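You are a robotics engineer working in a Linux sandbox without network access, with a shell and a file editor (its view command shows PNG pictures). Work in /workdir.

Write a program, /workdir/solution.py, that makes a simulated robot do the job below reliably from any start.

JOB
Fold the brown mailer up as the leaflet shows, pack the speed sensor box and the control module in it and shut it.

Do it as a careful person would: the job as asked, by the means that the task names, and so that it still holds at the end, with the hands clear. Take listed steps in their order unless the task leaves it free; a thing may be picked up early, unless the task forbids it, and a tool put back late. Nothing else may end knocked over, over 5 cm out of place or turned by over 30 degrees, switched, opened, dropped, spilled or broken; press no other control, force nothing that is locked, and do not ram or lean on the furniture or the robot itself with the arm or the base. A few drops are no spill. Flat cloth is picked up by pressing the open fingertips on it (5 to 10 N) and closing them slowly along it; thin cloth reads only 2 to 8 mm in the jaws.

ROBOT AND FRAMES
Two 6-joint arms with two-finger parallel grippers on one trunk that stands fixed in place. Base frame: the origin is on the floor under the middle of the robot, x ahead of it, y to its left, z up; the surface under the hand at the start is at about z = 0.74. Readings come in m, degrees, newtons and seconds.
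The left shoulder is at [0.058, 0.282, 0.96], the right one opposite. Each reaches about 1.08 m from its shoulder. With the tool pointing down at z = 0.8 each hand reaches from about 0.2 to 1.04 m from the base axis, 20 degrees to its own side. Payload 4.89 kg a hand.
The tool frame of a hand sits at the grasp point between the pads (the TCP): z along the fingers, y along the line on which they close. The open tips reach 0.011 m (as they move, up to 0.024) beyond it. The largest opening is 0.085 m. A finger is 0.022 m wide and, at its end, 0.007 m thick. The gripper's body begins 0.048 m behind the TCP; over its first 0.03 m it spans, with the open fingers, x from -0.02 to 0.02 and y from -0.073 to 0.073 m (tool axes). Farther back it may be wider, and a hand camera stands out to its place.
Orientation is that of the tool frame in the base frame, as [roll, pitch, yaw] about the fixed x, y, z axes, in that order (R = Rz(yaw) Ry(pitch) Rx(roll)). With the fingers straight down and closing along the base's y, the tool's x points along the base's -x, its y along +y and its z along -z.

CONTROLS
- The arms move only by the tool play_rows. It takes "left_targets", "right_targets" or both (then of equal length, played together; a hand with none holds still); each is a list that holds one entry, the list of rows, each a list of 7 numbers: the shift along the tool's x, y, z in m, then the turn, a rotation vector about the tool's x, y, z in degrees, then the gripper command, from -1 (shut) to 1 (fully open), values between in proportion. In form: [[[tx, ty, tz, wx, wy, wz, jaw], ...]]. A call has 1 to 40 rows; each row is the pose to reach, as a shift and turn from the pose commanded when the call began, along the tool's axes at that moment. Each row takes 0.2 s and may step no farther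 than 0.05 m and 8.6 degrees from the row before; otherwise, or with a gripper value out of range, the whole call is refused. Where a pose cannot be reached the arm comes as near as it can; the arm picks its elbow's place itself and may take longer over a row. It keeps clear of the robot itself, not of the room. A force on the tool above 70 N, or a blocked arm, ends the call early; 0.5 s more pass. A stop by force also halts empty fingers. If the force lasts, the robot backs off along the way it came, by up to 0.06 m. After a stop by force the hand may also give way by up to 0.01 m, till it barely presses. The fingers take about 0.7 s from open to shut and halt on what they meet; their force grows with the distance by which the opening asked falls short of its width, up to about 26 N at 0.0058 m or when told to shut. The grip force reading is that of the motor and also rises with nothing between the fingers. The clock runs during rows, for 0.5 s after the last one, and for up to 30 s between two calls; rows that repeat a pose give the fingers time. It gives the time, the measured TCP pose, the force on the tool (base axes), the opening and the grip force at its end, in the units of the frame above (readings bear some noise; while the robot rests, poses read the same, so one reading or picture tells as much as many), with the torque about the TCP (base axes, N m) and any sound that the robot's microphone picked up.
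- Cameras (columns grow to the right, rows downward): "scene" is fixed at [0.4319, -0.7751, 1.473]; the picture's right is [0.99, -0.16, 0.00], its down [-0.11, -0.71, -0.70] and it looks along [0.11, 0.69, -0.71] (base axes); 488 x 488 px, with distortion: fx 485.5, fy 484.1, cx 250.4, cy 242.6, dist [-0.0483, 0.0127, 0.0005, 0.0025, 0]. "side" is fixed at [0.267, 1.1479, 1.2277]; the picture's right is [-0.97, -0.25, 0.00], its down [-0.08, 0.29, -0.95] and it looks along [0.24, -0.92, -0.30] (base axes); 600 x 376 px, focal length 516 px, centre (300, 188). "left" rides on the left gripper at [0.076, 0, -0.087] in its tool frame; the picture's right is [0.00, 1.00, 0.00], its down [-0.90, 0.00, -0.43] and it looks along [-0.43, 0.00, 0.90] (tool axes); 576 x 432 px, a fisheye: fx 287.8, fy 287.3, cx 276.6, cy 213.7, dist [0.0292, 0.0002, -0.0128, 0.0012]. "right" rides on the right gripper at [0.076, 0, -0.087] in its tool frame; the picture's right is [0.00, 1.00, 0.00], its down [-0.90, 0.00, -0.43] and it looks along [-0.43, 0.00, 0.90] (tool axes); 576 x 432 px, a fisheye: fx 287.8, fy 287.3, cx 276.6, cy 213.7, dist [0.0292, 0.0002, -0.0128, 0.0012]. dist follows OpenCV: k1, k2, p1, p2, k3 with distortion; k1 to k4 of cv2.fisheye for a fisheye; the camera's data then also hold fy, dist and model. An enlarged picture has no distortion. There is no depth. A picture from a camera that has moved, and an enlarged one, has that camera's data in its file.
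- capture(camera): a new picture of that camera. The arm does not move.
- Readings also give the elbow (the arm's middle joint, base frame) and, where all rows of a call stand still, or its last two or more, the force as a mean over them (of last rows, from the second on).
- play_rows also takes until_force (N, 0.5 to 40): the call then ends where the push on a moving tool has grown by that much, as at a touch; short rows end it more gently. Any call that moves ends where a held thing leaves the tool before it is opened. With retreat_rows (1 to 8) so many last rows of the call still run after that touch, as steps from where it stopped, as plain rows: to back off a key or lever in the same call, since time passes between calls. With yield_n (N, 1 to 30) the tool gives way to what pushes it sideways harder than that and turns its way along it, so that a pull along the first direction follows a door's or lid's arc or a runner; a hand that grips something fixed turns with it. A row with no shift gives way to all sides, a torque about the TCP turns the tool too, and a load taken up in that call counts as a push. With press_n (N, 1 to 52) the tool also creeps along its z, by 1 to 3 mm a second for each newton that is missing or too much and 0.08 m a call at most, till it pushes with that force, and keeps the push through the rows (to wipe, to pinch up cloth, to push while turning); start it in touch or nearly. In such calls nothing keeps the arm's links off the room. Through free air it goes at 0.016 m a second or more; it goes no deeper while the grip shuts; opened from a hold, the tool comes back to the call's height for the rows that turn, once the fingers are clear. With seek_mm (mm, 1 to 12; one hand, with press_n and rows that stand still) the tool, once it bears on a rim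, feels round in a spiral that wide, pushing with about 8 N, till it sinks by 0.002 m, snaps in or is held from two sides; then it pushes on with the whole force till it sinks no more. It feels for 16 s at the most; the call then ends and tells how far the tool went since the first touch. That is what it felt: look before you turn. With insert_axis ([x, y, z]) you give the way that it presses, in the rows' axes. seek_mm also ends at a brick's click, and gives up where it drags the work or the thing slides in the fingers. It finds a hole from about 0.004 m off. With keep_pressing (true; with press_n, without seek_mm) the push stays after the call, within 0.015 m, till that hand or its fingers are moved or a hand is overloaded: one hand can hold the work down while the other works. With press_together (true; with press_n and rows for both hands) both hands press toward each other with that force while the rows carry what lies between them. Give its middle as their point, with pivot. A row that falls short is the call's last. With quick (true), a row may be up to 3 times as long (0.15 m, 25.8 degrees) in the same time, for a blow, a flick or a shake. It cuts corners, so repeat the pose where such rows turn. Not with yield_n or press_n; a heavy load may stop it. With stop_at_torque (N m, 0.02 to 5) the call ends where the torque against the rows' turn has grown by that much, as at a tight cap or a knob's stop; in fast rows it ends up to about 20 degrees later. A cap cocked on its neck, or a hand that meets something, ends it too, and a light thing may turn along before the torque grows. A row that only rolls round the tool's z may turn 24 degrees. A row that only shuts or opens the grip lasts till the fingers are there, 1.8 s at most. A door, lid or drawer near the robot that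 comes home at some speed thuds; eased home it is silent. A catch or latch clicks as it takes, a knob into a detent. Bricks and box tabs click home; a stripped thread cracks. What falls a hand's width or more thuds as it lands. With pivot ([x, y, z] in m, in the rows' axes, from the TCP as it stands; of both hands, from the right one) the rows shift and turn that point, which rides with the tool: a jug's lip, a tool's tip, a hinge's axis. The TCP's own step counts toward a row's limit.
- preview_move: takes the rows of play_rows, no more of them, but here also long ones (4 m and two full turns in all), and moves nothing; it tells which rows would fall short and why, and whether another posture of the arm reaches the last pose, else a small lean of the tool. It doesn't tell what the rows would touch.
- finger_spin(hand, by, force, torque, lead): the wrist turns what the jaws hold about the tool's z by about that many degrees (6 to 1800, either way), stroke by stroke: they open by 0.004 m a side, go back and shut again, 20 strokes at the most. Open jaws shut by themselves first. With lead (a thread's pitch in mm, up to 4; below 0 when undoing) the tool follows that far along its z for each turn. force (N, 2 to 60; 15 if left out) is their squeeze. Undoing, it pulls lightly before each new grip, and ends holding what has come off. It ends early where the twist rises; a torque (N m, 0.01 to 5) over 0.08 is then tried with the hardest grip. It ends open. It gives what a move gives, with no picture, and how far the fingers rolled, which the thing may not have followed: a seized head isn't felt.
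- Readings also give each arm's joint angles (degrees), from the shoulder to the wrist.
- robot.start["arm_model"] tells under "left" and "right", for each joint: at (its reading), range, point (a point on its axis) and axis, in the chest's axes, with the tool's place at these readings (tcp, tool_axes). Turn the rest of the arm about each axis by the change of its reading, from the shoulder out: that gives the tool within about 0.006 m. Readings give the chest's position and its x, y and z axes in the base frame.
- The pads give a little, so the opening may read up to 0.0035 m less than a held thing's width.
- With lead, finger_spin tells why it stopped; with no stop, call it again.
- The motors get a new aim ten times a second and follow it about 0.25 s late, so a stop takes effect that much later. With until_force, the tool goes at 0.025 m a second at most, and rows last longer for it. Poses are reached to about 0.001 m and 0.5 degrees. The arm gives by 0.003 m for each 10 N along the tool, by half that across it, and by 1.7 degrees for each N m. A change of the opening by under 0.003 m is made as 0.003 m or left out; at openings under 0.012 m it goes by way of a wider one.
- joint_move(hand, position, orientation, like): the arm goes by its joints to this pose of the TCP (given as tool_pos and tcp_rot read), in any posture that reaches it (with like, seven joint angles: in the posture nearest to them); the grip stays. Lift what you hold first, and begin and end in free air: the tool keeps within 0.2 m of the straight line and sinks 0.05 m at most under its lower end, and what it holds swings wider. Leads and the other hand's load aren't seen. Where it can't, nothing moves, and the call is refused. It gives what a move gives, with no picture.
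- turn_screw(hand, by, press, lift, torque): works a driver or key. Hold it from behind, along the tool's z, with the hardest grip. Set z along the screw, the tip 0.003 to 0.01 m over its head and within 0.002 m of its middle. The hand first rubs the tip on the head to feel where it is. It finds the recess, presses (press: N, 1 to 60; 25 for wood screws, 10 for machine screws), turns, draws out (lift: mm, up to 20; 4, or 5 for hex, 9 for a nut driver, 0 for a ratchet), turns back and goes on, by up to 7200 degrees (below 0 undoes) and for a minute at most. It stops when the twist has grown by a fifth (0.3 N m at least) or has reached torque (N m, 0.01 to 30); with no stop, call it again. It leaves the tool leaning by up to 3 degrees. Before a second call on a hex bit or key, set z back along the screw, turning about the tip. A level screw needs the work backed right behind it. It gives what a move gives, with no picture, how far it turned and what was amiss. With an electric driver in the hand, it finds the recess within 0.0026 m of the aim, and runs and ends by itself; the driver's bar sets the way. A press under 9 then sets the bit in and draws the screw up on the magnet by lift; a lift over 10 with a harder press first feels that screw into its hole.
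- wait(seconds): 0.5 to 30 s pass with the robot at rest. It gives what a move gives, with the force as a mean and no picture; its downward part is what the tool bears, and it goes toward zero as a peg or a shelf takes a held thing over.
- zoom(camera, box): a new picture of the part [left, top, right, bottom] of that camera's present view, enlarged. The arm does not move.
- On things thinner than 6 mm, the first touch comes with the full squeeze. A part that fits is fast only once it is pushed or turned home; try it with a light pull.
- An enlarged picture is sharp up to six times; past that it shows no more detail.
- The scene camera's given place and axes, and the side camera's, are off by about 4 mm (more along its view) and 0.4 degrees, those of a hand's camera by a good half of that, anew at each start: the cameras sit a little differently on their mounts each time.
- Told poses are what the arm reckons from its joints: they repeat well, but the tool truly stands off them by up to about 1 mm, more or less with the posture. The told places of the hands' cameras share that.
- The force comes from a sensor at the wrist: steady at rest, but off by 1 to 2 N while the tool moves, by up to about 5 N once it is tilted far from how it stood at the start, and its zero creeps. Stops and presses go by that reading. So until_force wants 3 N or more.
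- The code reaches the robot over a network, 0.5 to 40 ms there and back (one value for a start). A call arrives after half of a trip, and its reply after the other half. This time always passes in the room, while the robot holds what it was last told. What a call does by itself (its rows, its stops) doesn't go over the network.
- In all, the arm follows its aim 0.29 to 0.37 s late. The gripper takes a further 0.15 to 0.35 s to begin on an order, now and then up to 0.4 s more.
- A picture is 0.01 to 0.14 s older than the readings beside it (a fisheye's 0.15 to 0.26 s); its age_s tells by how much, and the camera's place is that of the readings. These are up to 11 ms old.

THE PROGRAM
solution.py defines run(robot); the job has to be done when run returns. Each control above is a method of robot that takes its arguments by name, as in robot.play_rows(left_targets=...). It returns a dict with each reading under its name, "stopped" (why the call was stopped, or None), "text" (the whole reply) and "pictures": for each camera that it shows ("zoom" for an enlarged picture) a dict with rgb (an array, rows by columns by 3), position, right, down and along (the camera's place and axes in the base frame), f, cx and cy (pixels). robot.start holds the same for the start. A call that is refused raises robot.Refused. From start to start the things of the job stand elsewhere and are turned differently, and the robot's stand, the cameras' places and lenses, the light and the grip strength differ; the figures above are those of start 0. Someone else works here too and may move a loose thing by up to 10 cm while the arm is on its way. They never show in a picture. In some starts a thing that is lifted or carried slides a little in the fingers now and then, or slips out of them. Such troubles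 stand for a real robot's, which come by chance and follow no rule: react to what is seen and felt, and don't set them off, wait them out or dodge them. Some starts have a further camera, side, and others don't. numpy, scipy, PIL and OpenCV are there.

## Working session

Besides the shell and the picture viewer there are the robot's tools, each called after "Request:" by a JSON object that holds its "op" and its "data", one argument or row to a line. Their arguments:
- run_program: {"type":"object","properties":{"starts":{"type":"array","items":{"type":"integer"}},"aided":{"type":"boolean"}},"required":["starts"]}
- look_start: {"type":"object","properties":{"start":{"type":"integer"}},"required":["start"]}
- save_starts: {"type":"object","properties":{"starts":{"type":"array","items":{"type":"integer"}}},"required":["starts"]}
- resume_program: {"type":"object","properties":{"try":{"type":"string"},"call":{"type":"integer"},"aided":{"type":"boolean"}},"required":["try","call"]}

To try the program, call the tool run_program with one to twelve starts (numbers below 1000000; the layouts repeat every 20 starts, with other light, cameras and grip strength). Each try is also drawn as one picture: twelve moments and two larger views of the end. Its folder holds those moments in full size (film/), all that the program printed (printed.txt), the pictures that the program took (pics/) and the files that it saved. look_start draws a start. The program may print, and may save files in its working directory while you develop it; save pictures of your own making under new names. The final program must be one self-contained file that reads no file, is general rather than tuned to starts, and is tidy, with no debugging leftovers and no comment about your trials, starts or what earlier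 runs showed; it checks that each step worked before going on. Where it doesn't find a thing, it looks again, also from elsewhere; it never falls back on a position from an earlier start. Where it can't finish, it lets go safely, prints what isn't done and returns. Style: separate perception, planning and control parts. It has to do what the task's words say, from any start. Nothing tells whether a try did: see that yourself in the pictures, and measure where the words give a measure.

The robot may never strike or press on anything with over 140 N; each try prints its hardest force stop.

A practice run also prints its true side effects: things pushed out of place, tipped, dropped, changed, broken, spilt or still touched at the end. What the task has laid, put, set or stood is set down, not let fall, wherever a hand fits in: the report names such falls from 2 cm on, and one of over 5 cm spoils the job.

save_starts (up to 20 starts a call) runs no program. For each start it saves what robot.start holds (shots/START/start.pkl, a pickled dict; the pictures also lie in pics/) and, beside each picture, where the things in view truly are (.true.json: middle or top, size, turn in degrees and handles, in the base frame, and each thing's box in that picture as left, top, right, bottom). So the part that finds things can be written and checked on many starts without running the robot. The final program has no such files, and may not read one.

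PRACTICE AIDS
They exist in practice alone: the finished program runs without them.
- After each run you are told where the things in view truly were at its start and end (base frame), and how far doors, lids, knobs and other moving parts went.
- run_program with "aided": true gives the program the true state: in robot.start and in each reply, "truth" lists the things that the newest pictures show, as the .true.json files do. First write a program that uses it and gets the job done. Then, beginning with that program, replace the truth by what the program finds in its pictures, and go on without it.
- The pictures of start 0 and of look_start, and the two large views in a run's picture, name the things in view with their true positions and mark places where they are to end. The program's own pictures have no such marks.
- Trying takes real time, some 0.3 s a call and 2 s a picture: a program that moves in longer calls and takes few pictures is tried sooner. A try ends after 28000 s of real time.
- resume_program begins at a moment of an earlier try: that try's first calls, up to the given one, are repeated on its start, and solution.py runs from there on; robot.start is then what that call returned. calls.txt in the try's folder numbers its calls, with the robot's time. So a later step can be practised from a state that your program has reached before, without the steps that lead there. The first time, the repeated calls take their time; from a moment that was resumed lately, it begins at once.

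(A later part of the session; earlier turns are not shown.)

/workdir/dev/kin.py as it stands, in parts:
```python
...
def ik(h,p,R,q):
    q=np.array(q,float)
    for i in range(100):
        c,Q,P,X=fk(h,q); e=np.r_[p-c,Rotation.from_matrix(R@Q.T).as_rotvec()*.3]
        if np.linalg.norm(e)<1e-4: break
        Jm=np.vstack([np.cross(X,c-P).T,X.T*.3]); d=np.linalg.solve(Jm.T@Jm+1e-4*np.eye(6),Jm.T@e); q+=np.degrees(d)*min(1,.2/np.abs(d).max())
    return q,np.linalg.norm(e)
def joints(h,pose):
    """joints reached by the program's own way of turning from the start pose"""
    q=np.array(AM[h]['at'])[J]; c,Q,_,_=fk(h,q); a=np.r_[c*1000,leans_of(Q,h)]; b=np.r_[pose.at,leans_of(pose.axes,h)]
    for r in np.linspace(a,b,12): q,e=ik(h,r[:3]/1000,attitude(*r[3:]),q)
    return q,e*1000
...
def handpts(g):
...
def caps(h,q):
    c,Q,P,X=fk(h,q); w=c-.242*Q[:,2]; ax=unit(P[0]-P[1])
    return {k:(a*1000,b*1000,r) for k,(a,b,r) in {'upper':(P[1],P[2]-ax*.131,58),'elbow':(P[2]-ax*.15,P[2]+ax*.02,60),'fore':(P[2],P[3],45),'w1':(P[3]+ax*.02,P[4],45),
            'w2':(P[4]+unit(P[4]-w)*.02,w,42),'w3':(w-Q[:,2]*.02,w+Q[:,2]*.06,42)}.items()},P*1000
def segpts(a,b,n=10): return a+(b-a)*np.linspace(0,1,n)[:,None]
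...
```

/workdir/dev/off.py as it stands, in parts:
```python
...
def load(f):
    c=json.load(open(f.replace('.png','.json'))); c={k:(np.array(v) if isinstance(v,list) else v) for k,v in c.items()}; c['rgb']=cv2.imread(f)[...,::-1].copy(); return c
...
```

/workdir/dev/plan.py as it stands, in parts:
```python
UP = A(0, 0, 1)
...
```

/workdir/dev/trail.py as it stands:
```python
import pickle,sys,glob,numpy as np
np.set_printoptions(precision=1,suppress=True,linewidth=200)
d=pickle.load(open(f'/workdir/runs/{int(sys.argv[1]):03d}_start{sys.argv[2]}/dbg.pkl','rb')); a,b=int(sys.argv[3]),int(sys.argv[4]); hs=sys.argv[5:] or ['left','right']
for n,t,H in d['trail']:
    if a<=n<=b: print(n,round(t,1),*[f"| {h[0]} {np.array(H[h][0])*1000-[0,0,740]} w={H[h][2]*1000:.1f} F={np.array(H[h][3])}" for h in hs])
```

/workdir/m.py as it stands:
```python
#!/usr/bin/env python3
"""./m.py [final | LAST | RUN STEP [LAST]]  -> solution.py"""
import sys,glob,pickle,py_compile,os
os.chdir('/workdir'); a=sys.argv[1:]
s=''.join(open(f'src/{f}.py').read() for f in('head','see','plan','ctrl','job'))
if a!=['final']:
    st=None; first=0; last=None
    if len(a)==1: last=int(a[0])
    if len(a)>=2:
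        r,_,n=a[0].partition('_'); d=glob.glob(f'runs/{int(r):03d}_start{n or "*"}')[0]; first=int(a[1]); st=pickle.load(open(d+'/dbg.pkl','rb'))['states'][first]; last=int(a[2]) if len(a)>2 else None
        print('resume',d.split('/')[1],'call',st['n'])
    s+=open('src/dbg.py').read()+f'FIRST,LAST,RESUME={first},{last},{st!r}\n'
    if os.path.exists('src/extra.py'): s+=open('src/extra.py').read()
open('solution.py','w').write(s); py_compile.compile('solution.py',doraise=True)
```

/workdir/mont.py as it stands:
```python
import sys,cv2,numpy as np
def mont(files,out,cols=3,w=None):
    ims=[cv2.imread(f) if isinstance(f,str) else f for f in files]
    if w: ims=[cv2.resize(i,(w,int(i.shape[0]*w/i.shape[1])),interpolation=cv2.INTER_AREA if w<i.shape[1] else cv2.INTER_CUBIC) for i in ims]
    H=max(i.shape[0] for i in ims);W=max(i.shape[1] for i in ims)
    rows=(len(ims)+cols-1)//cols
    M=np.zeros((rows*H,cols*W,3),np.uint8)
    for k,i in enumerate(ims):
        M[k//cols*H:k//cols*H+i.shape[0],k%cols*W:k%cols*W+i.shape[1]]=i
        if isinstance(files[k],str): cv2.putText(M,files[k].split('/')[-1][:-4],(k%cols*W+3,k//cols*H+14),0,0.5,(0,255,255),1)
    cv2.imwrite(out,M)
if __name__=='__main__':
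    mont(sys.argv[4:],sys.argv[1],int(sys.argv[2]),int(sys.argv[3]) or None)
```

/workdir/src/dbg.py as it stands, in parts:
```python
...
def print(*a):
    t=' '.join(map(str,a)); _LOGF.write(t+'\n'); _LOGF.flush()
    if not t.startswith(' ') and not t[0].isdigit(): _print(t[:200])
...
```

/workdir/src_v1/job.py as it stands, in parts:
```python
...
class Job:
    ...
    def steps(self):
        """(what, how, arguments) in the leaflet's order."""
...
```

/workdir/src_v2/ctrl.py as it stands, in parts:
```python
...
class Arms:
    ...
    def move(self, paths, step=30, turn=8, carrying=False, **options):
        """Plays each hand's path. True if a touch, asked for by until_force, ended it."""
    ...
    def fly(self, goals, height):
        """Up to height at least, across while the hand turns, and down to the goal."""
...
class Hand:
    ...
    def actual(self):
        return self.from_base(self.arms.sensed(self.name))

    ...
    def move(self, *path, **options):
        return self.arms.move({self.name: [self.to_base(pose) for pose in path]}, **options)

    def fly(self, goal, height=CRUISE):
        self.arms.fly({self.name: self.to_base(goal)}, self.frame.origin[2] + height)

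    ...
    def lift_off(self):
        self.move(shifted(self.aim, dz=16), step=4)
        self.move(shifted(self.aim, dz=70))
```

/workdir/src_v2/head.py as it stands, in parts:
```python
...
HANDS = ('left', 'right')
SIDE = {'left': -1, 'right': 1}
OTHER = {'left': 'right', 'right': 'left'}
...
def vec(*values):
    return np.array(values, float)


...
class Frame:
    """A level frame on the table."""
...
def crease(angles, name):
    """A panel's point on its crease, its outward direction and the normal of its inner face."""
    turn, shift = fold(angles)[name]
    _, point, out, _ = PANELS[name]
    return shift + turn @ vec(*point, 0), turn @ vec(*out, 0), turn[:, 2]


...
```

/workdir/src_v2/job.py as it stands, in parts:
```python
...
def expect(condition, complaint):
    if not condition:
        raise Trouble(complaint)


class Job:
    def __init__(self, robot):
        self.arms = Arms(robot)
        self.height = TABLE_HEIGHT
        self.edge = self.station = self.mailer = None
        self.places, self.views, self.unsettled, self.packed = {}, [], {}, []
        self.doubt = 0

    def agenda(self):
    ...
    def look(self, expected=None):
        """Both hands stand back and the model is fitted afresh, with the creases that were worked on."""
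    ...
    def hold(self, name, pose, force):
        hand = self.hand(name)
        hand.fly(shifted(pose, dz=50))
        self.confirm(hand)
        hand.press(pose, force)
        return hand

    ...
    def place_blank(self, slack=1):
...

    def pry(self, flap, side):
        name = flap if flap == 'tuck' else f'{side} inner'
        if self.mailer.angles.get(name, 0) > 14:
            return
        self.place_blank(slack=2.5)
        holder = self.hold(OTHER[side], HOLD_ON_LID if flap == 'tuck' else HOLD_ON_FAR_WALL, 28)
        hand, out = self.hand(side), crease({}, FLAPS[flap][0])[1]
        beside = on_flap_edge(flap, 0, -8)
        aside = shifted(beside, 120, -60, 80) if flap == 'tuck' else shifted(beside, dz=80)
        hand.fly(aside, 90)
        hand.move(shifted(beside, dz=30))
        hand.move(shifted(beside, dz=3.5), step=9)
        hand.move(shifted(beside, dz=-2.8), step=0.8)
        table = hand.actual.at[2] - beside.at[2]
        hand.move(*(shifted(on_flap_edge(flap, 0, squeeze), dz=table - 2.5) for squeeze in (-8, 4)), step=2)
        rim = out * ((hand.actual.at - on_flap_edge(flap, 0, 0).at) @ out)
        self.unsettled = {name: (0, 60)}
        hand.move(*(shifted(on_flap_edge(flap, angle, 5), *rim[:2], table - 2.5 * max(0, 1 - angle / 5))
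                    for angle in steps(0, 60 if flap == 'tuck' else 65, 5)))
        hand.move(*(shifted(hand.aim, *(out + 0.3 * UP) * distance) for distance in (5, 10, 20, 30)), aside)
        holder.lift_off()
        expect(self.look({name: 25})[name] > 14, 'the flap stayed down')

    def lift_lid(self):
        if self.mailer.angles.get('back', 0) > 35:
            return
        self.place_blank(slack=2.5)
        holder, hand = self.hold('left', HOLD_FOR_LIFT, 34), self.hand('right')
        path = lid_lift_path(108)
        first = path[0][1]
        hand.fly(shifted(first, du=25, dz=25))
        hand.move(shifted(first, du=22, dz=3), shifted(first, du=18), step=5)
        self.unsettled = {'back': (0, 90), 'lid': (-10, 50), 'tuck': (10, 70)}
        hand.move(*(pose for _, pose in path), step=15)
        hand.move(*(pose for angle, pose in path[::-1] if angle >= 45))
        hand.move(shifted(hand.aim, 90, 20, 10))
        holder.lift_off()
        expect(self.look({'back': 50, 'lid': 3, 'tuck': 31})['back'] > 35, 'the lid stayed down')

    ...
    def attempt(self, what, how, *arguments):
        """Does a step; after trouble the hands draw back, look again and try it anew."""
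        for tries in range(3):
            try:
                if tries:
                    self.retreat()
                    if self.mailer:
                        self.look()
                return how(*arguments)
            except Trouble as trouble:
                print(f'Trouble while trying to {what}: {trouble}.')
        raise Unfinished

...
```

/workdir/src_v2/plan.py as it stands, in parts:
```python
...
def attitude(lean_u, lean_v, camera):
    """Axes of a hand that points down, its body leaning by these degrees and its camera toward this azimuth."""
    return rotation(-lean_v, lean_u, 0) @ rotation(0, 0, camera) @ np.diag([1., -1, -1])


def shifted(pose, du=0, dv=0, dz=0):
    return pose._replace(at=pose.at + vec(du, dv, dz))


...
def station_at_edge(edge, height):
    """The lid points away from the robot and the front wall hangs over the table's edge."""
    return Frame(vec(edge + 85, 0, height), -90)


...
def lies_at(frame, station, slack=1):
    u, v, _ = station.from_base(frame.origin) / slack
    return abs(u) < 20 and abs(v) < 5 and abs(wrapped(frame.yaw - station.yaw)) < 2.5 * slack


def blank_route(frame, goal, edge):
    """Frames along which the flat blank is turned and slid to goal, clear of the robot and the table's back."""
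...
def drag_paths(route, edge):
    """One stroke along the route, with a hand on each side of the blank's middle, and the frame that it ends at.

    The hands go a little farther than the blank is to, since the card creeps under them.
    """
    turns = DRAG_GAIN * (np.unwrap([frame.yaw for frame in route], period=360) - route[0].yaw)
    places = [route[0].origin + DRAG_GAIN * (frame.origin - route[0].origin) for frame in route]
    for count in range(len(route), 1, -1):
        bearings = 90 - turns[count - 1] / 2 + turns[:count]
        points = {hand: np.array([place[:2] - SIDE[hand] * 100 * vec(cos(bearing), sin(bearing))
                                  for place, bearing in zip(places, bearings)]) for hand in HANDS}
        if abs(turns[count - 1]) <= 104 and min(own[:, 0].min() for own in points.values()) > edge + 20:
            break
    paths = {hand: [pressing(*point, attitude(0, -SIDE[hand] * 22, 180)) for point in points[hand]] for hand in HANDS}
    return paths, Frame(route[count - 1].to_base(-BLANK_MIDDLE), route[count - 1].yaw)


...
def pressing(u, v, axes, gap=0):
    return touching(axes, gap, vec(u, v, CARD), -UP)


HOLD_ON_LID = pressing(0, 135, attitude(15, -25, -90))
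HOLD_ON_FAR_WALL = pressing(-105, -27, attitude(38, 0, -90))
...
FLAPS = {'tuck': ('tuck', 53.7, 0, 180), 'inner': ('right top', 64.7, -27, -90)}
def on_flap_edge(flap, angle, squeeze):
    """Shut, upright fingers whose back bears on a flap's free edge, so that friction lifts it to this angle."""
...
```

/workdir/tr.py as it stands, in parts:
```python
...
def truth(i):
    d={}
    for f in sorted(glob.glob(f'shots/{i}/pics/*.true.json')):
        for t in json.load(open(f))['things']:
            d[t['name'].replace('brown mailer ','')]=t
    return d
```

```bash
cd /workdir; python3 - <<'E'
import re
p='src/job.py'; s=open(p).read()
a=s.index("    def pry(self, flap, side):"); b=s.index("    def lift_lid(self):")
s=s[:a]+'''    def pry(self, flap, side):
        name = flap if flap == 'tuck' else f'{side} inner'
        if self.mailer.angles.get(name, 0) > 14:
            return
        self.place_blank(slack=2.5)
        holder = self.hold(OTHER[side], HOLD_ON_LID if flap == 'tuck' else HOLD_ON_FAR_WALL, 30)
        hand, out = self.hand(side), crease({}, FLAPS[flap][0])[1]
        first, squeeze = max(self.mailer.angles.get(name, 0), 0), min(7.5 + 1.5 * self.retries, 11)
        beside = on_flap_edge(flap, 0, -8)
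        aside = shifted(beside, 120, -60, 80) if flap == 'tuck' else shifted(beside, dz=80)
        hand.fly(aside, 90)
        hand.move(shifted(beside, dz=30))
        hand.move(shifted(beside, dz=3.5), step=9)
        hand.move(shifted(beside, dz=-2.8), step=0.8)
        table = hand.actual.at[2] - beside.at[2]
        hand.move(*(shifted(on_flap_edge(flap, 0, depth), dz=table - 2.5) for depth in (-8, 6)), step=2)
        found = hand.actual.at - on_flap_edge(flap, first, 0).at
        self.unsettled = {name: (0, 60)}
        hand.move(*(shifted(on_flap_edge(flap, angle, squeeze), *(found - UP * np.interp(angle - first, [0, 5], [2.5, 0])))
                    for angle in steps(first, 60 if flap == 'tuck' else 65, 5)))
        hand.move(*(shifted(hand.aim, *(out + 0.3 * UP) * distance) for distance in (5, 10, 20, 30)), aside)
        holder.lift_off()
        expect(self.look({name: 25})[name] > 14, 'the flap stayed down')

'''+s[b:]
s=s.replace("        self.doubt = 0\n","        self.doubt = self.retries = 0\n")
s=s.replace('''        for tries in range(3):
            try:
                if tries:
''','''        for self.retries in range(6):
            try:
                if self.retries:
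''')
open(p,'w').write(s)
p='src/plan.py'; s=open(p).read()
s=s.replace('''    paths = {hand: [pressing(*point, attitude(0, -SIDE[hand] * 22, 180)) for point in points[hand]] for hand in HANDS}
''','''    axes = {hand: attitude(0, -SIDE[hand] * 22, -SIDE[hand] * 90) for hand in HANDS}
    paths = {hand: [pressing(*point, axes[hand]) for point in points[hand]] for hand in HANDS}
''')
open(p,'w').write(s)
E
cat > dev/drydrag.py <<'E'
exec(open('/workdir/dev/kin.py').read())
import json,glob
for st in range(20):
    T=json.load(open(sorted(glob.glob(f'/workdir/shots/{st}/pics/*scene.true.json'))[0]))
    if st==0: print(type(T), (T if isinstance(T,list) else list(T))[:2])
    break
E
python3 dev/drydrag.py; cat tr.py; ls dev
```

```text
<class 'dict'> ['time_s', 'things']
import json,glob
def truth(i):
    d={}
    for f in sorted(glob.glob(f'shots/{i}/pics/*.true.json')):
        for t in json.load(open(f))['things']:
            d[t['name'].replace('brown mailer ','')]=t
    return d
chk.py
dry.py
drydrag.py
e1.py
e2.py
e3.py
e4.py
e5.py
e6.py
e7.py
e8.py
e9.py
earopt.py
ears.py
geo.py
kin.py
lib.py
looks.py
off.py
offv.py
plan.py
t1.py
t2.py
t3.py
trail.py
x.py
```

```bash
cd /workdir; cat dev/offv.py | head -30; python3 -c "
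from tr import truth
t=truth(0); print(t['brown mailer']); print(list(t))"
```

```text
import sys,json,pickle,os,time; os.chdir('/workdir'); sys.path.insert(0,'/workdir')
for f in('head','see'): exec(open(f'src/{f}.py').read())
from tr import truth
from mont import mont
np.set_printoptions(precision=2,suppress=True,linewidth=170)
def rpose(r,h): return Pose(1000*vec(*r[h+'_tool_pos']),Rotation.from_euler('xyz',r[h+'_tcp_rot'],degrees=True).as_matrix(),1000*r[h+'_gripper_width'])
def overlay(view,m,box=None,k=2):
    im=np.clip(view.colour*150,0,255).astype(np.uint8)[...,::-1]; im=(im*(0.5+0.5*view.seen[...,None])).astype(np.uint8); im=cv2.resize(im,None,fx=k,fy=k,interpolation=cv2.INTER_CUBIC)
    P=rim_points(m); px=view.project(P)
    for p in np.split(px.mean(1),RIM_ENDS): cv2.polylines(im,[np.round(((p+.5)*k-.5)*8).astype(np.int32)],True,(0,255,0),1,cv2.LINE_AA,3)
    for t in outline_edges(view,P,3)[3]: cv2.circle(im,tuple(np.round((t+.5)*k-.5).astype(int)),1,(0,0,255),-1)
    return im
{'name': 'brown mailer', 'centre': [0.51, 0.011, 0.741], 'size': [0.176, 0.103, 0.003], 'yaw': -92.0, 'tilt': 0, 'foot_top_z': [0.74, 0.743], 'box': [291, 216, 350, 247]}
['brown mailer', 'speed sensor box', 'inside', 'control module', 'left inner wall', 'left wall top', 'left back ear', 'left outer wall', 'left lid wing', 'left front ear', 'right inner wall', 'back wall', 'lid', 'right wall top', 'tuck flap', 'right back ear']
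```

```bash
cd /workdir; cat > dev/drydrag.py <<'E'
exec(open('/workdir/dev/kin.py').read())
sys.path.insert(0,'/workdir'); from tr import truth
for st in range(20):
    b=truth(st)['brown mailer']; f=Frame(vec(*b['centre'][:2],.74)*1000,b['yaw'])
    for edge in (max(260,f.origin[0]-220),min(460,f.origin[0]-130)):
        goal=station_at_edge(edge,740); fr=f; W={}
        def rec(k,d,lim):
            if d<lim and d<W.get(k,1e9): W[k]=d
        for n in range(4):
            route=blank_route(fr,goal,edge); paths,fr=drag_paths(route,edge); Q={}
            for i in range(len(paths['left'])):
                C={}
                for h in HANDS:
                    p=shifted(paths[h][i],dz=740)
                    Q[h],e=(joints(h,p) if i==0 else ik(h,p.at/1000,p.axes,Q[h])); q=Q[h]; C[h]=caps(h,q)
                    if e>(1 if i==0 else 1e-3): rec(h+'.IK',-1,0)
                    rec(h+'.elbow',q[2],22); rec(h+'.elbowmax',164-q[2],5); rec(h+'.j6',175-abs(q[5]),12); rec(h+'.j5',min(abs(q[4]),170-abs(q[4])),15)
                    P=C[h][1]; rec(h+'.near',np.hypot(*(P[3]-P[0])[:2])+max(0,P[3][2]-1080),180)
                    B=handpts(0)[0][::6]@p.axes.T+p.at
                    rec(h+'.hand|leaf',np.where(B[:,2]<1020,(edge+390-B[:,0])*.808+(B[:,2]-740)*.589,1e3).min(),25)
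                for n1,(a,b_,ra) in C['left'][0].items():
                    for n2,(c,d,rb) in C['right'][0].items():
                        if n1[0]=='w' and n2[0]=='w': rec(f'l.{n1}|r.{n2}',np.linalg.norm(segpts(a,b_,6)[:,None]-segpts(c,d,6),axis=-1).min()-ra-rb,30)
            if lies_at(fr,goal): break
        print(st,round(edge),n+1,{k:round(v) for k,v in W.items()})
E
python3 dev/drydrag.py
```

```text
0 290 1 {}
0 380 1 {}
1 377 3 {}
1 460 2 {}
2 331 2 {}
2 421 2 {}
3 260 2 {}
3 349 1 {}
4 304 2 {}
4 394 1 {}
5 260 1 {}
5 299 1 {}
6 417 2 {}
6 460 2 {}
7 403 2 {}
7 460 2 {}
8 299 1 {}
8 389 1 {}
9 330 1 {}
9 420 1 {}
10 270 1 {}
10 360 1 {}
11 260 2 {}
11 270 2 {}
12 284 2 {}
12 374 2 {}
13 369 2 {}
13 459 1 {}
14 263 2 {}
14 353 2 {}
15 365 1 {}
15 455 1 {}
16 354 2 {}
16 444 2 {}
17 445 2 {}
17 460 2 {}
18 380 2 {}
18 460 2 {}
19 492 2 {}
19 460 2 {}
```

```bash
cd /workdir; ./m.py
```

```text
(no output)
```

Request:
{"op": "run_program", "data": {
  "starts": [9,10,11,19],
  "aided": true
}}

```text
start 9: the program ran to its end; ended at 766 s after 378 calls; force stops 0; side effects: none; picture: runs/049_start9/film.png
truly, at the start (base frame, m): brown mailer middle [0.55, 0.042, 0.741], turned -129.0 degrees; speed sensor box middle [0.412, 0.322, 0.749], turned -169.0 degrees; brown mailer inside top [0.553, 0.039, 0.743], turned -129.0 degrees; control module middle [0.455, -0.3, 0.749], turned 27.0 degrees; brown mailer right lid wing middle [0.613, -0.137, 0.741], turned to 0.0 degrees (shut 90.0, open 0.0); brown mailer right back ear middle [0.544, -0.092, 0.741], turned to 0.0 degrees (shut 90.0, open 0.0); brown mailer right inner wall middle [0.433, -0.101, 0.741], turned to -0.0 degrees (shut 90.0, open 0.0); brown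 mailer right wall top middle [0.454, -0.076, 0.741], turned to -0.0 degrees (shut 90.0, open 0.0); brown mailer right outer wall middle [0.475, -0.05, 0.741], turned to -0.0 degrees (shut 90.0, open 0.0); brown mailer left inner wall middle [0.667, 0.184, 0.741], turned to -0.0 degrees (shut 90.0, open 0.0); brown mailer lid middle [0.675, -0.06, 0.741], turned to -0.0 degrees (shut 90.0, open 0.0); brown mailer left front ear middle [0.556, 0.176, 0.741], turned to -0.0 degrees (shut 90.0, open 0.0); brown mailer left wall top middle [0.646, 0.159, 0.741], turned to -0.0 degrees (shut 90.0, open 0.0); brown mailer tuck flap middle [0.734, -0.109, 0.741], turned to -0.0 degrees (shut 90.0, open 0.0); brown mailer left outer wall middle [0.625, 0.134, 0.741], turned to -0.0 degrees (shut 90.0, open 0.0); brown mailer back wall middle [0.613, -0.01, 0.741], turned to -0.0 degrees (shut 90.0, open 0.0)
truly, at the end (base frame, m): brown mailer middle [0.454, 0.0, 0.741], turned -91.0 degrees; speed sensor box middle [0.453, 0.0, 0.752], turned 89.0 degrees; brown mailer inside top [0.458, 0.0, 0.743], turned -91.0 degrees; control module middle [0.45, -0.002, 0.77], turned 89.0 degrees; brown mailer left wall top middle [0.455, 0.085, 0.802], turned to 84.3 degrees (shut 90.0, open 0.0); brown mailer right wall top middle [0.453, -0.085, 0.802], turned to 86.5 degrees (shut 90.0, open 0.0); brown mailer right back ear middle [0.481, -0.085, 0.77], turned to 89.5 degrees (shut 90.0, open 0.0); brown mailer left back ear middle [0.483, 0.085, 0.77], turned to 89.5 degrees (shut 90.0, open 0.0); brown mailer left outer wall middle [0.455, 0.089, 0.772], turned to 89.6 degrees (shut 90.0, open 0.0); brown mailer right outer wall middle [0.453, -0.088, 0.772], turned to 89.5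 degrees (shut 90.0, open 0.0); brown mailer left lid wing middle [0.456, 0.072, 0.778], turned to 103.3 degrees (shut 90.0, open 0.0); brown mailer left inner wall middle [0.454, 0.082, 0.773], turned to 95.0 degrees (shut 90.0, open 0.0); brown mailer right lid wing middle [0.454, -0.072, 0.778], turned to 103.3 degrees (shut 90.0, open 0.0); brown mailer right inner wall middle [0.453, -0.081, 0.773], turned to 92.8 degrees (shut 90.0, open 0.0); brown mailer left front ear middle [0.425, 0.086, 0.77], turned to 89.4 degrees (shut 90.0, open 0.0); brown mailer right front ear middle [0.424, -0.085, 0.77], turned to 89.4 degrees (shut 90.0, open 0.0)
truly, parts that move: brown mailer right lid wing turns from 90 (shut) to 0 (open) degrees: 0 at the start, 0 to 172 on the way, 103.3 at the end; brown mailer right back ear turns from 90 (shut) to 0 (open) degrees: 0 at the start, -56.4 to 156.8 on the way, 89.5 at the end; brown mailer right inner wall turns from 90 (shut) to 0 (open) degrees: -0 at the start, -0.1 to 138.3 on the way, 92.8 at the end; brown mailer right wall top turns from 90 (shut) to 0 (open) degrees: -0 at the start, -0 to 87.9 on the way, 86.5 at the end; brown mailer right outer wall turns from 90 (shut) to 0 (open) degrees: -0 at the start, -0 to 90.6 on the way, 89.5 at the end; brown mailer left inner wall turns from 90 (shut) to 0 (open) degrees: -0 at the start, -0.1 to 137.7 on the way, 95 at the end; brown mailer lid turns from 90 (shut) to 0 (open) degrees: -0 at the start, -79.6 to 91.5 on the way, 91.4 at the end; brown mailer left front ear turns from 90 (shut) to 0 (open) degrees: -0 at the start, -62.9 to 157.6 on the way, 89.4 at the end
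The mailer is folded, packed and shut.

start 10: the program ran to its end; ended at 309 s after 182 calls; force stops 7, the hardest at 132 N; side effects: wj mailer right side is still touched; picture: runs/049_start10/film.png
truly, at the start (base frame, m): brown mailer middle [0.49, -0.031, 0.741], turned -115.0 degrees; speed sensor box middle [0.45, 0.228, 0.749], turned -75.0 degrees; brown mailer inside top [0.493, -0.032, 0.743], turned -115.0 degrees; control module middle [0.402, -0.289, 0.749], turned -38.0 degrees; brown mailer left inner wall middle [0.568, 0.136, 0.741], turned to -0.0 degrees (shut 90.0, open 0.0); brown mailer left wall top middle [0.554, 0.107, 0.741], turned to -0.0 degrees (shut 90.0, open 0.0); brown mailer left outer wall middle [0.54, 0.077, 0.741], turned to -0.0 degrees (shut 90.0, open 0.0); brown mailer left back ear middle [0.608, 0.032, 0.741], turned to 0.0 degrees (shut 90.0, open 0.0); brown mailer left front ear middle [0.463, 0.101, 0.741], turned to -0.0 degrees (shut 90.0, open 0.0); brown mailer left lid wing middle [0.678, -0.01, 0.741], turned to 0.0 degrees (shut 90.0, open 0.0); brown mailer back wall middle [0.563, -0.065, 0.741], turned to -0.0 degrees (shut 90.0, open 0.0); brown mailer front wall middle [0.416, 0.004, 0.741], turned to 0.0 degrees (shut 90.0, open 0.0); brown mailer right lid wing middle [0.593, -0.189, 0.741], turned to 0.0 degrees (shut 90.0, open 0.0); leaflet middle [0.89, 0.04, 0.873], turned -89.0 degrees; brown mailer lid middle [0.636, -0.1, 0.741], turned to -0.0 degrees (shut 90.0, open 0.0); crew four box middle [0.94, -0.55, 0.82], turned -82.0 degrees
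truly, at the end (base frame, m): brown mailer middle [0.354, 0.02, 0.741], turned -93.0 degrees; speed sensor box middle [0.405, 0.384, 0.749], turned -75.0 degrees; brown mailer inside top [0.358, 0.019, 0.743], turned -93.0 degrees; control module middle [0.405, -0.385, 0.749], turned -38.0 degrees; brown mailer right outer wall middle [0.347, -0.099, 0.741], turned to 0.0 degrees (shut 90.0, open 0.0); brown mailer right inner wall middle [0.343, -0.164, 0.742], turned to -0.1 degrees (shut 90.0, open 0.0); brown mailer right front ear middle [0.268, -0.083, 0.742], turned to 0.0 degrees (shut 90.0, open 0.0); brown mailer right wall top middle [0.345, -0.132, 0.742], turned to 0.1 degrees (shut 90.0, open 0.0); brown mailer right back ear middle [0.428, -0.092, 0.742], turned to 0.1 degrees (shut 90.0, open 0.0); brown mailer front wall middle [0.273, 0.024, 0.742], turned to 0.0 degrees (shut 90.0, open 0.0); brown mailer back wall middle [0.435, 0.015, 0.742], turned to 0.0 degrees (shut 90.0, open 0.0); brown mailer right lid wing middle [0.509, -0.088, 0.742], turned to 0.1 degrees (shut 90.0, open 0.0); brown mailer left front ear middle [0.28, 0.132, 0.742], turned to 0.0 degrees (shut 90.0, open 0.0); brown mailer lid middle [0.515, 0.01, 0.742], turned to 0.0 degrees (shut 90.0, open 0.0); brown mailer left outer wall middle [0.361, 0.138, 0.741], turned to 0.0 degrees (shut 90.0, open 0.0); brown mailer left back ear middle [0.44, 0.122, 0.742], turned to 0.1 degrees (shut 90.0, open 0.0)
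truly, parts that move: brown mailer left inner wall turns from 90 (shut) to 0 (open) degrees: -0 at the start, -0 to -0 on the way, 0 at the end; brown mailer left wall top turns from 90 (shut) to 0 (open) degrees: -0 at the start, -0 to -0 on the way, 0 at the end; brown mailer left outer wall turns from 90 (shut) to 0 (open) degrees: -0 at the start, -0 to -0 on the way, 0 at the end; brown mailer left back ear turns from 90 (shut) to 0 (open) degrees: 0 at the start, 0 to 0.1 on the way, 0.1 at the end; brown mailer left front ear turns from 90 (shut) to 0 (open) degrees: -0 at the start, -0 to -0 on the way, 0 at the end; brown mailer left lid wing turns from 90 (shut) to 0 (open) degrees: 0 at the start, 0 to 0.1 on the way, 0.1 at the end; brown mailer back wall turns from 90 (shut) to 0 (open) degrees: -0 at the start, -0 to -0 on the way, 0 at the end; brown mailer front wall turns from 90 (shut) to 0 (open) degrees: 0 at the start, 0 to 0 on the way, 0 at the end
Trouble while trying to raise the right inner wall off the table: a move ended early (stopped in row 6 (right hand): the force on the tool passed its limit at 121 N (the readings are from after the st
Trouble while trying to raise the right inner wall off the table: a move ended early (stopped in row 1 (right hand): the force on the tool passed its limit at 97 N (the readings are from after the sto
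Trouble while trying to raise the right inner wall off the table: a move ended early (stopped in row 6 (right hand): the force on the tool passed its limit at 128 N (the readings are from after the st
Trouble while trying to raise the right inner wall off the table: a move ended early (stopped in row 8 (right hand): the force on the tool passed its limit at 73 N (the readings are from after the sto
Trouble while trying to raise the right inner wall off the table: a move ended early (stopped in row 7 (right hand): the force on the tool passed its limit at 132 N (the readings are from after the st
Trouble while trying to raise the right inner wall off the table: a move ended early (stopped in row 6 (right hand): the force on the tool passed its limit at 107 N (the readings are from after the st
The hands could not draw back fully: a move ended early (stopped in row 1 (right hand): the force on the tool passed its limit at 96 N (the readings are from after the stop); the commanded pose is now
Not done: raise the right inner wall off the table; raise the left inner wall off the table; raise the lid off the table; fold the front wall up; fold the back wall up; fold the right ears in; fold th

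start 11: the program ran to its end; ended at 822 s after 409 calls; force stops 1, the hardest at 94 N; side effects: none; picture: runs/049_start11/film.png
truly, at the start (base frame, m): brown mailer middle [0.4, 0.029, 0.741], turned 143.0 degrees; speed sensor box middle [0.449, 0.4, 0.749], turned 177.0 degrees; brown mailer inside top [0.398, 0.026, 0.743], turned 143.0 degrees; control module middle [0.39, -0.314, 0.749], turned -175.0 degrees; brown mailer right front ear middle [0.362, 0.157, 0.741], turned to -0.0 degrees (shut 90.0, open 0.0); brown mailer front wall middle [0.449, 0.094, 0.741], turned to 0.0 degrees (shut 90.0, open 0.0); brown mailer left inner wall middle [0.548, -0.081, 0.741], turned to -0.0 degrees (shut 90.0, open 0.0); brown mailer left wall top middle [0.522, -0.062, 0.741], turned to -0.0 degrees (shut 90.0, open 0.0); brown mailer left outer wall middle [0.495, -0.042, 0.741], turned to -0.0 degrees (shut 90.0, open 0.0); brown mailer left front ear middle [0.534, 0.029, 0.741], turned to -0.0 degrees (shut 90.0, open 0.0); leaflet middle [0.808, 0.071, 0.873], turned -77.0 degrees; brown mailer left back ear middle [0.439, -0.099, 0.741], turned to 0.0 degrees (shut 90.0, open 0.0); brown mailer right outer wall middle [0.305, 0.1, 0.741], turned to -0.0 degrees (shut 90.0, open 0.0); brown mailer left lid wing middle [0.383, -0.16, 0.741], turned to 0.0 degrees (shut 90.0, open 0.0); brown mailer right wall top middle [0.279, 0.12, 0.741], turned to -0.0 degrees (shut 90.0, open 0.0); brown mailer right inner wall middle [0.253, 0.139, 0.741], turned to -0.0 degrees (shut 90.0, open 0.0)
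truly, at the end (base frame, m): brown mailer middle [0.453, 0.01, 0.741], turned -94.0 degrees; speed sensor box middle [0.449, 0.01, 0.752], turned 86.0 degrees; brown mailer inside top [0.457, 0.01, 0.743], turned -94.0 degrees; control module middle [0.448, 0.011, 0.77], turned -94.0 degrees; brown mailer left wall top middle [0.458, 0.095, 0.802], turned to 83.7 degrees (shut 90.0, open 0.0); brown mailer right wall top middle [0.447, -0.075, 0.802], turned to 87.8 degrees (shut 90.0, open 0.0); brown mailer left back ear middle [0.487, 0.093, 0.77], turned to 89.5 degrees (shut 90.0, open 0.0); brown mailer left outer wall middle [0.459, 0.099, 0.772], turned to 89.6 degrees (shut 90.0, open 0.0); brown mailer left lid wing middle [0.459, 0.082, 0.778], turned to 103.3 degrees (shut 90.0, open 0.0); brown mailer left inner wall middle [0.458, 0.091, 0.773], turned to 95.6 degrees (shut 90.0, open 0.0); brown mailer right back ear middle [0.475, -0.077, 0.77], turned to 89.5 degrees (shut 90.0, open 0.0); brown mailer left front ear middle [0.429, 0.097, 0.77], turned to 89.4 degrees (shut 90.0, open 0.0); brown mailer right outer wall middle [0.447, -0.078, 0.772], turned to 89.5 degrees (shut 90.0, open 0.0); brown mailer right lid wing middle [0.449, -0.062, 0.778], turned to 103.2 degrees (shut 90.0, open 0.0); brown mailer right inner wall middle [0.447, -0.071, 0.773], turned to 91.5 degrees (shut 90.0, open 0.0); brown mailer lid middle [0.453, 0.01, 0.799], turned to 91.4 degrees (shut 90.0, open 0.0)
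truly, parts that move: brown mailer right front ear turns from 90 (shut) to 0 (open) degrees: -0 at the start, -68.8 to 158.8 on the way, 89.4 at the end; brown mailer front wall turns from 90 (shut) to 0 (open) degrees: 0 at the start, 0 to 158.4 on the way, 89.2 at the end; brown mailer left inner wall turns from 90 (shut) to 0 (open) degrees: -0 at the start, -0.1 to 137 on the way, 95.6 at the end; brown mailer left wall top turns from 90 (shut) to 0 (open) degrees: -0 at the start, -0 to 85.3 on the way, 83.7 at the end; brown mailer left outer wall turns from 90 (shut) to 0 (open) degrees: -0 at the start, -0.1 to 90.4 on the way, 89.6 at the end; brown mailer left front ear turns from 90 (shut) to 0 (open) degrees: -0 at the start, -68.8 to 157.4 on the way, 89.4 at the end; brown mailer left back ear turns from 90 (shut) to 0 (open) degrees: 0 at the start, -54 to 157.1 on the way, 89.5 at the end; brown mailer right outer wall turns from 90 (shut) to 0 (open) degrees: -0 at the start, -0 to 90.5 on the way, 89.5 at the end
Trouble while trying to raise the right inner wall off the table: a move ended early (stopped in row 5 (right hand): the force on the tool passed its limit at 94 N (the readings are from after the sto
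Trouble while trying to pack the speed sensor box: the speed sensor box is not in the fingers.
The mailer is folded, packed and shut.

start 19: the program ran to its end; ended at 838 s after 401 calls; force stops 0; side effects: none; picture: runs/049_start19/film.png
truly, at the start (base frame, m): brown mailer middle [0.712, 0.092, 0.741], turned 36.0 degrees; speed sensor box middle [0.584, 0.477, 0.749], turned -84.0 degrees; brown mailer inside top [0.71, 0.095, 0.743], turned 36.0 degrees; control module middle [0.69, -0.211, 0.749], turned -147.0 degrees; brown mailer left inner wall middle [0.563, -0.017, 0.741], turned to -0.0 degrees (shut 90.0, open 0.0); brown mailer left wall top middle [0.59, 0.002, 0.741], turned to -0.0 degrees (shut 90.0, open 0.0); brown mailer tuck flap middle [0.571, 0.283, 0.741], turned to -0.0 degrees (shut 90.0, open 0.0); brown mailer left outer wall middle [0.616, 0.022, 0.741], turned to -0.0 degrees (shut 90.0, open 0.0); brown mailer left front ear middle [0.673, -0.036, 0.741], turned to -0.0 degrees (shut 90.0, open 0.0); brown mailer lid middle [0.616, 0.222, 0.741], turned to -0.0 degrees (shut 90.0, open 0.0); brown mailer left back ear middle [0.578, 0.093, 0.741], turned to 0.0 degrees (shut 90.0, open 0.0); brown mailer left lid wing middle [0.537, 0.163, 0.741], turned to 0.0 degrees (shut 90.0, open 0.0); brown mailer right lid wing middle [0.696, 0.281, 0.741], turned to 0.0 degrees (shut 90.0, open 0.0); brown mailer front wall middle [0.76, 0.026, 0.741], turned to 0.0 degrees (shut 90.0, open 0.0); brown mailer back wall middle [0.664, 0.158, 0.741], turned to -0.0 degrees (shut 90.0, open 0.0); brown mailer right back ear middle [0.751, 0.22, 0.741], turned to 0.0 degrees (shut 90.0, open 0.0)
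truly, at the end (base frame, m): brown mailer middle [0.534, 0.006, 0.741], turned -95.0 degrees; speed sensor box middle [0.53, 0.006, 0.752], turned -96.0 degrees; brown mailer inside top [0.538, 0.006, 0.743], turned -95.0 degrees; control module middle [0.529, 0.007, 0.77], turned -94.0 degrees; brown mailer left wall top middle [0.542, 0.091, 0.802], turned to 85.5 degrees (shut 90.0, open 0.0); brown mailer right wall top middle [0.526, -0.078, 0.802], turned to 82.5 degrees (shut 90.0, open 0.0); brown mailer left back ear middle [0.571, 0.088, 0.77], turned to 89.5 degrees (shut 90.0, open 0.0); brown mailer left outer wall middle [0.543, 0.095, 0.772], turned to 89.5 degrees (shut 90.0, open 0.0); brown mailer left lid wing middle [0.542, 0.078, 0.778], turned to 103.3 degrees (shut 90.0, open 0.0); brown mailer left inner wall middle [0.542, 0.087, 0.773], turned to 93.8 degrees (shut 90.0, open 0.0); brown mailer right back ear middle [0.555, -0.081, 0.77], turned to 89.5 degrees (shut 90.0, open 0.0); brown mailer right outer wall middle [0.526, -0.082, 0.772], turned to 89.6 degrees (shut 90.0, open 0.0); brown mailer right lid wing middle [0.529, -0.065, 0.778], turned to 103.3 degrees (shut 90.0, open 0.0); brown mailer right inner wall middle [0.527, -0.075, 0.773], turned to 96.7 degrees (shut 90.0, open 0.0); brown mailer left front ear middle [0.513, 0.094, 0.77], turned to 89.4 degrees (shut 90.0, open 0.0); brown mailer right front ear middle [0.497, -0.076, 0.77], turned to 89.4 degrees (shut 90.0, open 0.0)
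truly, parts that move: brown mailer left inner wall turns from 90 (shut) to 0 (open) degrees: -0 at the start, -0.1 to 138.7 on the way, 93.8 at the end; brown mailer left wall top turns from 90 (shut) to 0 (open) degrees: -0 at the start, -0 to 87 on the way, 85.5 at the end; brown mailer tuck flap turns from 90 (shut) to 0 (open) degrees: -0 at the start, -0 to 88.2 on the way, 88.2 at the end; brown mailer left outer wall turns from 90 (shut) to 0 (open) degrees: -0 at the start, -0.1 to 90.5 on the way, 89.5 at the end; brown mailer left front ear turns from 90 (shut) to 0 (open) degrees: -0 at the start, -64.3 to 159.1 on the way, 89.4 at the end; brown mailer lid turns from 90 (shut) to 0 (open) degrees: -0 at the start, -79.4 to 91.4 on the way, 91.4 at the end; brown mailer left back ear turns from 90 (shut) to 0 (open) degrees: 0 at the start, -54.4 to 156.8 on the way, 89.5 at the end; brown mailer left lid wing turns from 90 (shut) to 0 (open) degrees: 0 at the start, 0 to 172 on the way, 103.3 at the end
Trouble while trying to lay the blank straight at the table's edge: the control module is not in the fingers.
The mailer is folded, packed and shut.
```

```bash
cd /workdir; cut -c1-200 runs/049_start10/log.txt | head -50; python3 dev/trail.py 49 10 88 140 right | cut -c1-220
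```

```text
  [6] edge 265.0 at [ 30.9 140.5] -25.1 mis 0.007 err [-0.2  0.9] 0.2
0 find the mailer and th t=5 F=3
  [44] look at [ -4.1 -16.8] -6.2 mis 0.003 err [1.1 1.4] 0.3
  [58] look at [-0.4 -1.3] -1.5 mis 0.004 err [1.5 1.1] 0.2
1 lay the blank straight t=109 F=14
  [72] cal [ 0.7  0.3 -4.7 -2.2  0.1 -1.6] [-0.2 -0.2 -0.2  0.3  1.   1.4] at [-1.9 -1.4] -1.5 mis 0.003 err [-0.1  1. ] 0.2
2 measure the cameras ag t=129 F=5
  [90] look at [-2.1 -1.7] -1.7 mis 0.003 err [0. 1.] -0.1 tuck=25
3 raise the tuck flap of t=166 F=29
   [101] NOTE stopped in row 6 (right hand): the force on the tool passed its limit at 121 N (the readings are from after the stop); the commanded pose is now the measured on
Trouble while trying to raise the right inner wall off the table: a move ended early (stopped in row 6 (right hand): the force on the tool passed its limit at 121 N (the readings are from after the st
   [102] NOTE stopped in row 1 (right hand): the force on the tool passed its limit at 97 N (the readings are from after the stop); the commanded pose is now the measured one
Trouble while trying to raise the right inner wall off the table: a move ended early (stopped in row 1 (right hand): the force on the tool passed its limit at 97 N (the readings are from after the sto
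  [111] look at [-4.9 -0.7] -2.1 mis 0.003 err [0.1 0.7] 0.2
   [121] NOTE stopped in row 6 (right hand): the force on the tool passed its limit at 128 N (the readings are from after the stop); the commanded pose is now the measured on
Trouble while trying to raise the right inner wall off the table: a move ended early (stopped in row 6 (right hand): the force on the tool passed its limit at 128 N (the readings are from after the st
  [130] look at [-8.3  0.5] -2.4 mis 0.003 err [-0.3  0.6] 0.2
   [141] NOTE stopped in row 8 (right hand): the force on the tool passed its limit at 73 N (the readings are from after the stop); the commanded pose is now the measured one
Trouble while trying to raise the right inner wall off the table: a move ended early (stopped in row 8 (right hand): the force on the tool passed its limit at 73 N (the readings are from after the sto
  [150] look at [-14.9   2.3] -2.8 mis 0.003 err [0.  0.6] 0.2
   [161] NOTE stopped in row 7 (right hand): the force on the tool passed its limit at 132 N (the readings are from after the stop); the commanded pose is now the measured on
Trouble while trying to raise the right inner wall off the table: a move ended early (stopped in row 7 (right hand): the force on the tool passed its limit at 132 N (the readings are from after the st
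  [170] look at [-18.7   3.9] -3.2 mis 0.003 err [0.2 1. ] 0.1
   [181] NOTE stopped in row 6 (right hand): the force on the tool passed its limit at 107 N (the readings are from after the stop); the commanded pose is now the measured on
Trouble while trying to raise the right inner wall off the table: a move ended early (stopped in row 6 (right hand): the force on the tool passed its limit at 107 N (the readings are from after the st
4 raise the right inner  t=309 F=41
   [182] NOTE stopped in row 1 (right hand): the force on the tool passed its limit at 96 N (the readings are from after the stop); the commanded pose is now the measured one
The hands could not draw back fully: a move ended early (stopped in row 1 (right hand): the force on the tool passed its limit at 96 N (the readings are from after the stop); the commanded pose is now
Not done: raise the right inner wall off the table; raise the left inner wall off the table; raise the lid off the table; fold the front wall up; fold the back wall up; fold the right ears in; fold th
88 166.4 | r [ 454.  -209.6  276.7] w=85.0 F=[-0.5  1.1  0.2]
91 170.5 | r [ 454.1 -209.6  276.8] w=85.0 F=[-0.2  0.6  0.3]
93 171.9 | r [ 454.1 -209.6  276.8] w=85.0 F=[-0.4  0.9  0.3]
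94 174.0 | r [ 453.9 -209.5  276.9] w=85.0 F=[-0.2  0.9  0.6]
95 175.3 | r [ 453.8 -209.5  277. ] w=85.0 F=[-0.3  1.2  0.1]
96 176.4 | r [ 453.7 -209.4  277. ] w=85.0 F=[-0.2  1.1  0.5]
97 178.9 | r [ 314.  -224.8  104.4] w=0.0 F=[0.4 0.  0.1]
98 180.0 | r [ 314.  -224.2   54.3] w=0.0 F=[-0.3  0.1  0.6]
99 181.3 | r [ 314.  -224.7   27.3] w=0.0 F=[0.4 0.4 0. ]
100 183.6 | r [ 314.5 -224.8   23.7] w=0.0 F=[-0.3 -0.8  5.9]
101 185.2 | r [ 315.1 -220.5   24.1] w=0.0 F=[1.3 0.2 1.3]
102 185.7 | r [ 314.9 -220.2   25.5] w=0.0 F=[2.  0.7 2. ]
103 186.8 | r [ 314.5 -220.1   23.9] w=0.0 F=[-0.2 -0.2  0.7]
104 188.3 | r [ 314.5 -220.1   23.9] w=0.0 F=[ 0.1 -0.5  0.2]
105 189.6 | r [ 314.5 -220.1   23.9] w=0.0 F=[-0.4 -0.5  0.8]
106 191.1 | r [ 314.5 -220.1   24.3] w=12.1 F=[0.1 0.  0.9]
107 192.6 | r [ 314.6 -220.2   43.8] w=12.1 F=[ 0.  -0.1 -0.6]
108 193.9 | r [ 314.2 -220.4  103.8] w=12.1 F=[ 0.5 -0.1 -0.6]
109 197.6 | r [ 455.5 -210.1  275.9] w=85.0 F=[-1.1  0.6  0.1]
112 201.7 | r [ 455.5 -210.2  275.9] w=85.0 F=[-1.1  0.7  0.2]
114 203.1 | r [ 455.6 -210.2  275.8] w=85.0 F=[-1.3  0.7  0.1]
115 205.2 | r [ 455.4 -210.1  275.9] w=85.0 F=[-1.4  1.1 -0.3]
116 206.4 | r [ 455.2 -210.1  276.1] w=85.0 F=[-1.3  0.8 -0.3]
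117 208.9 | r [ 314.2 -222.4  104. ] w=0.0 F=[ 0.4  0.2 -0.1]
118 210.1 | r [ 313.9 -221.8   53.4] w=0.0 F=[-0.2  0.3  0.2]
119 211.4 | r [ 313.7 -221.7   26.9] w=0.0 F=[0.5 0.3 0. ]
120 213.7 | r [ 314.2 -222.1   23.6] w=0.0 F=[-0.8 -0.6  9.4]
121 215.3 | r [ 314.4 -216.6   24.2] w=0.0 F=[-1.3 -0.7 -1. ]
122 217.0 | r [ 315.3 -216.7   23.9] w=0.0 F=[ 0.1  0.2 -0.1]
123 218.5 | r [ 315.3 -216.7   23.9] w=0.0 F=[ 0.1  0.  -0.3]
124 219.8 | r [ 315.4 -216.7   23.9] w=0.0 F=[ 0.  -0.3  0.2]
125 221.3 | r [ 315.4 -216.7   24.3] w=12.1 F=[ 0.6 -0.9  0.9]
126 222.8 | r [ 315.  -216.7   43. ] w=12.1 F=[ 0.4 -0.2 -0.7]
127 224.1 | r [ 314.3 -216.7  103.4] w=12.1 F=[ 0.   0.3 -0.8]
128 227.8 | r [ 454.  -209.3  276.2] w=85.0 F=[-0.7  0.9  0.5]
131 231.9 | r [ 453.9 -209.4  276.2] w=85.0 F=[-0.9  0.8  0.2]
133 233.3 | r [ 454.  -209.4  276.1] w=85.0 F=[-0.8  1.2 -0.1]
134 235.4 | r [ 453.8 -209.3  276.3] w=85.0 F=[-0.8  1.   0. ]
135 236.7 | r [ 453.6 -209.2  276.4] w=85.0 F=[-0.8  0.9 -0.1]
136 237.7 | r [ 453.6 -209.2  276.4] w=85.0 F=[-0.5  1.1  0.1]
137 240.2 | r [ 312.9 -218.1  103.7] w=0.0 F=[ 0.7 -0.1 -0.1]
138 241.3 | r [ 312.8 -217.7   53.7] w=0.0 F=[0.2 0.1 0.4]
139 242.6 | r [ 312.9 -217.7   27.3] w=0.0 F=[0.3 0.  0.2]
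140 244.9 | r [ 313.6 -218.1   23.7] w=0.0 F=[-1.2 -1.2  9.6]
```

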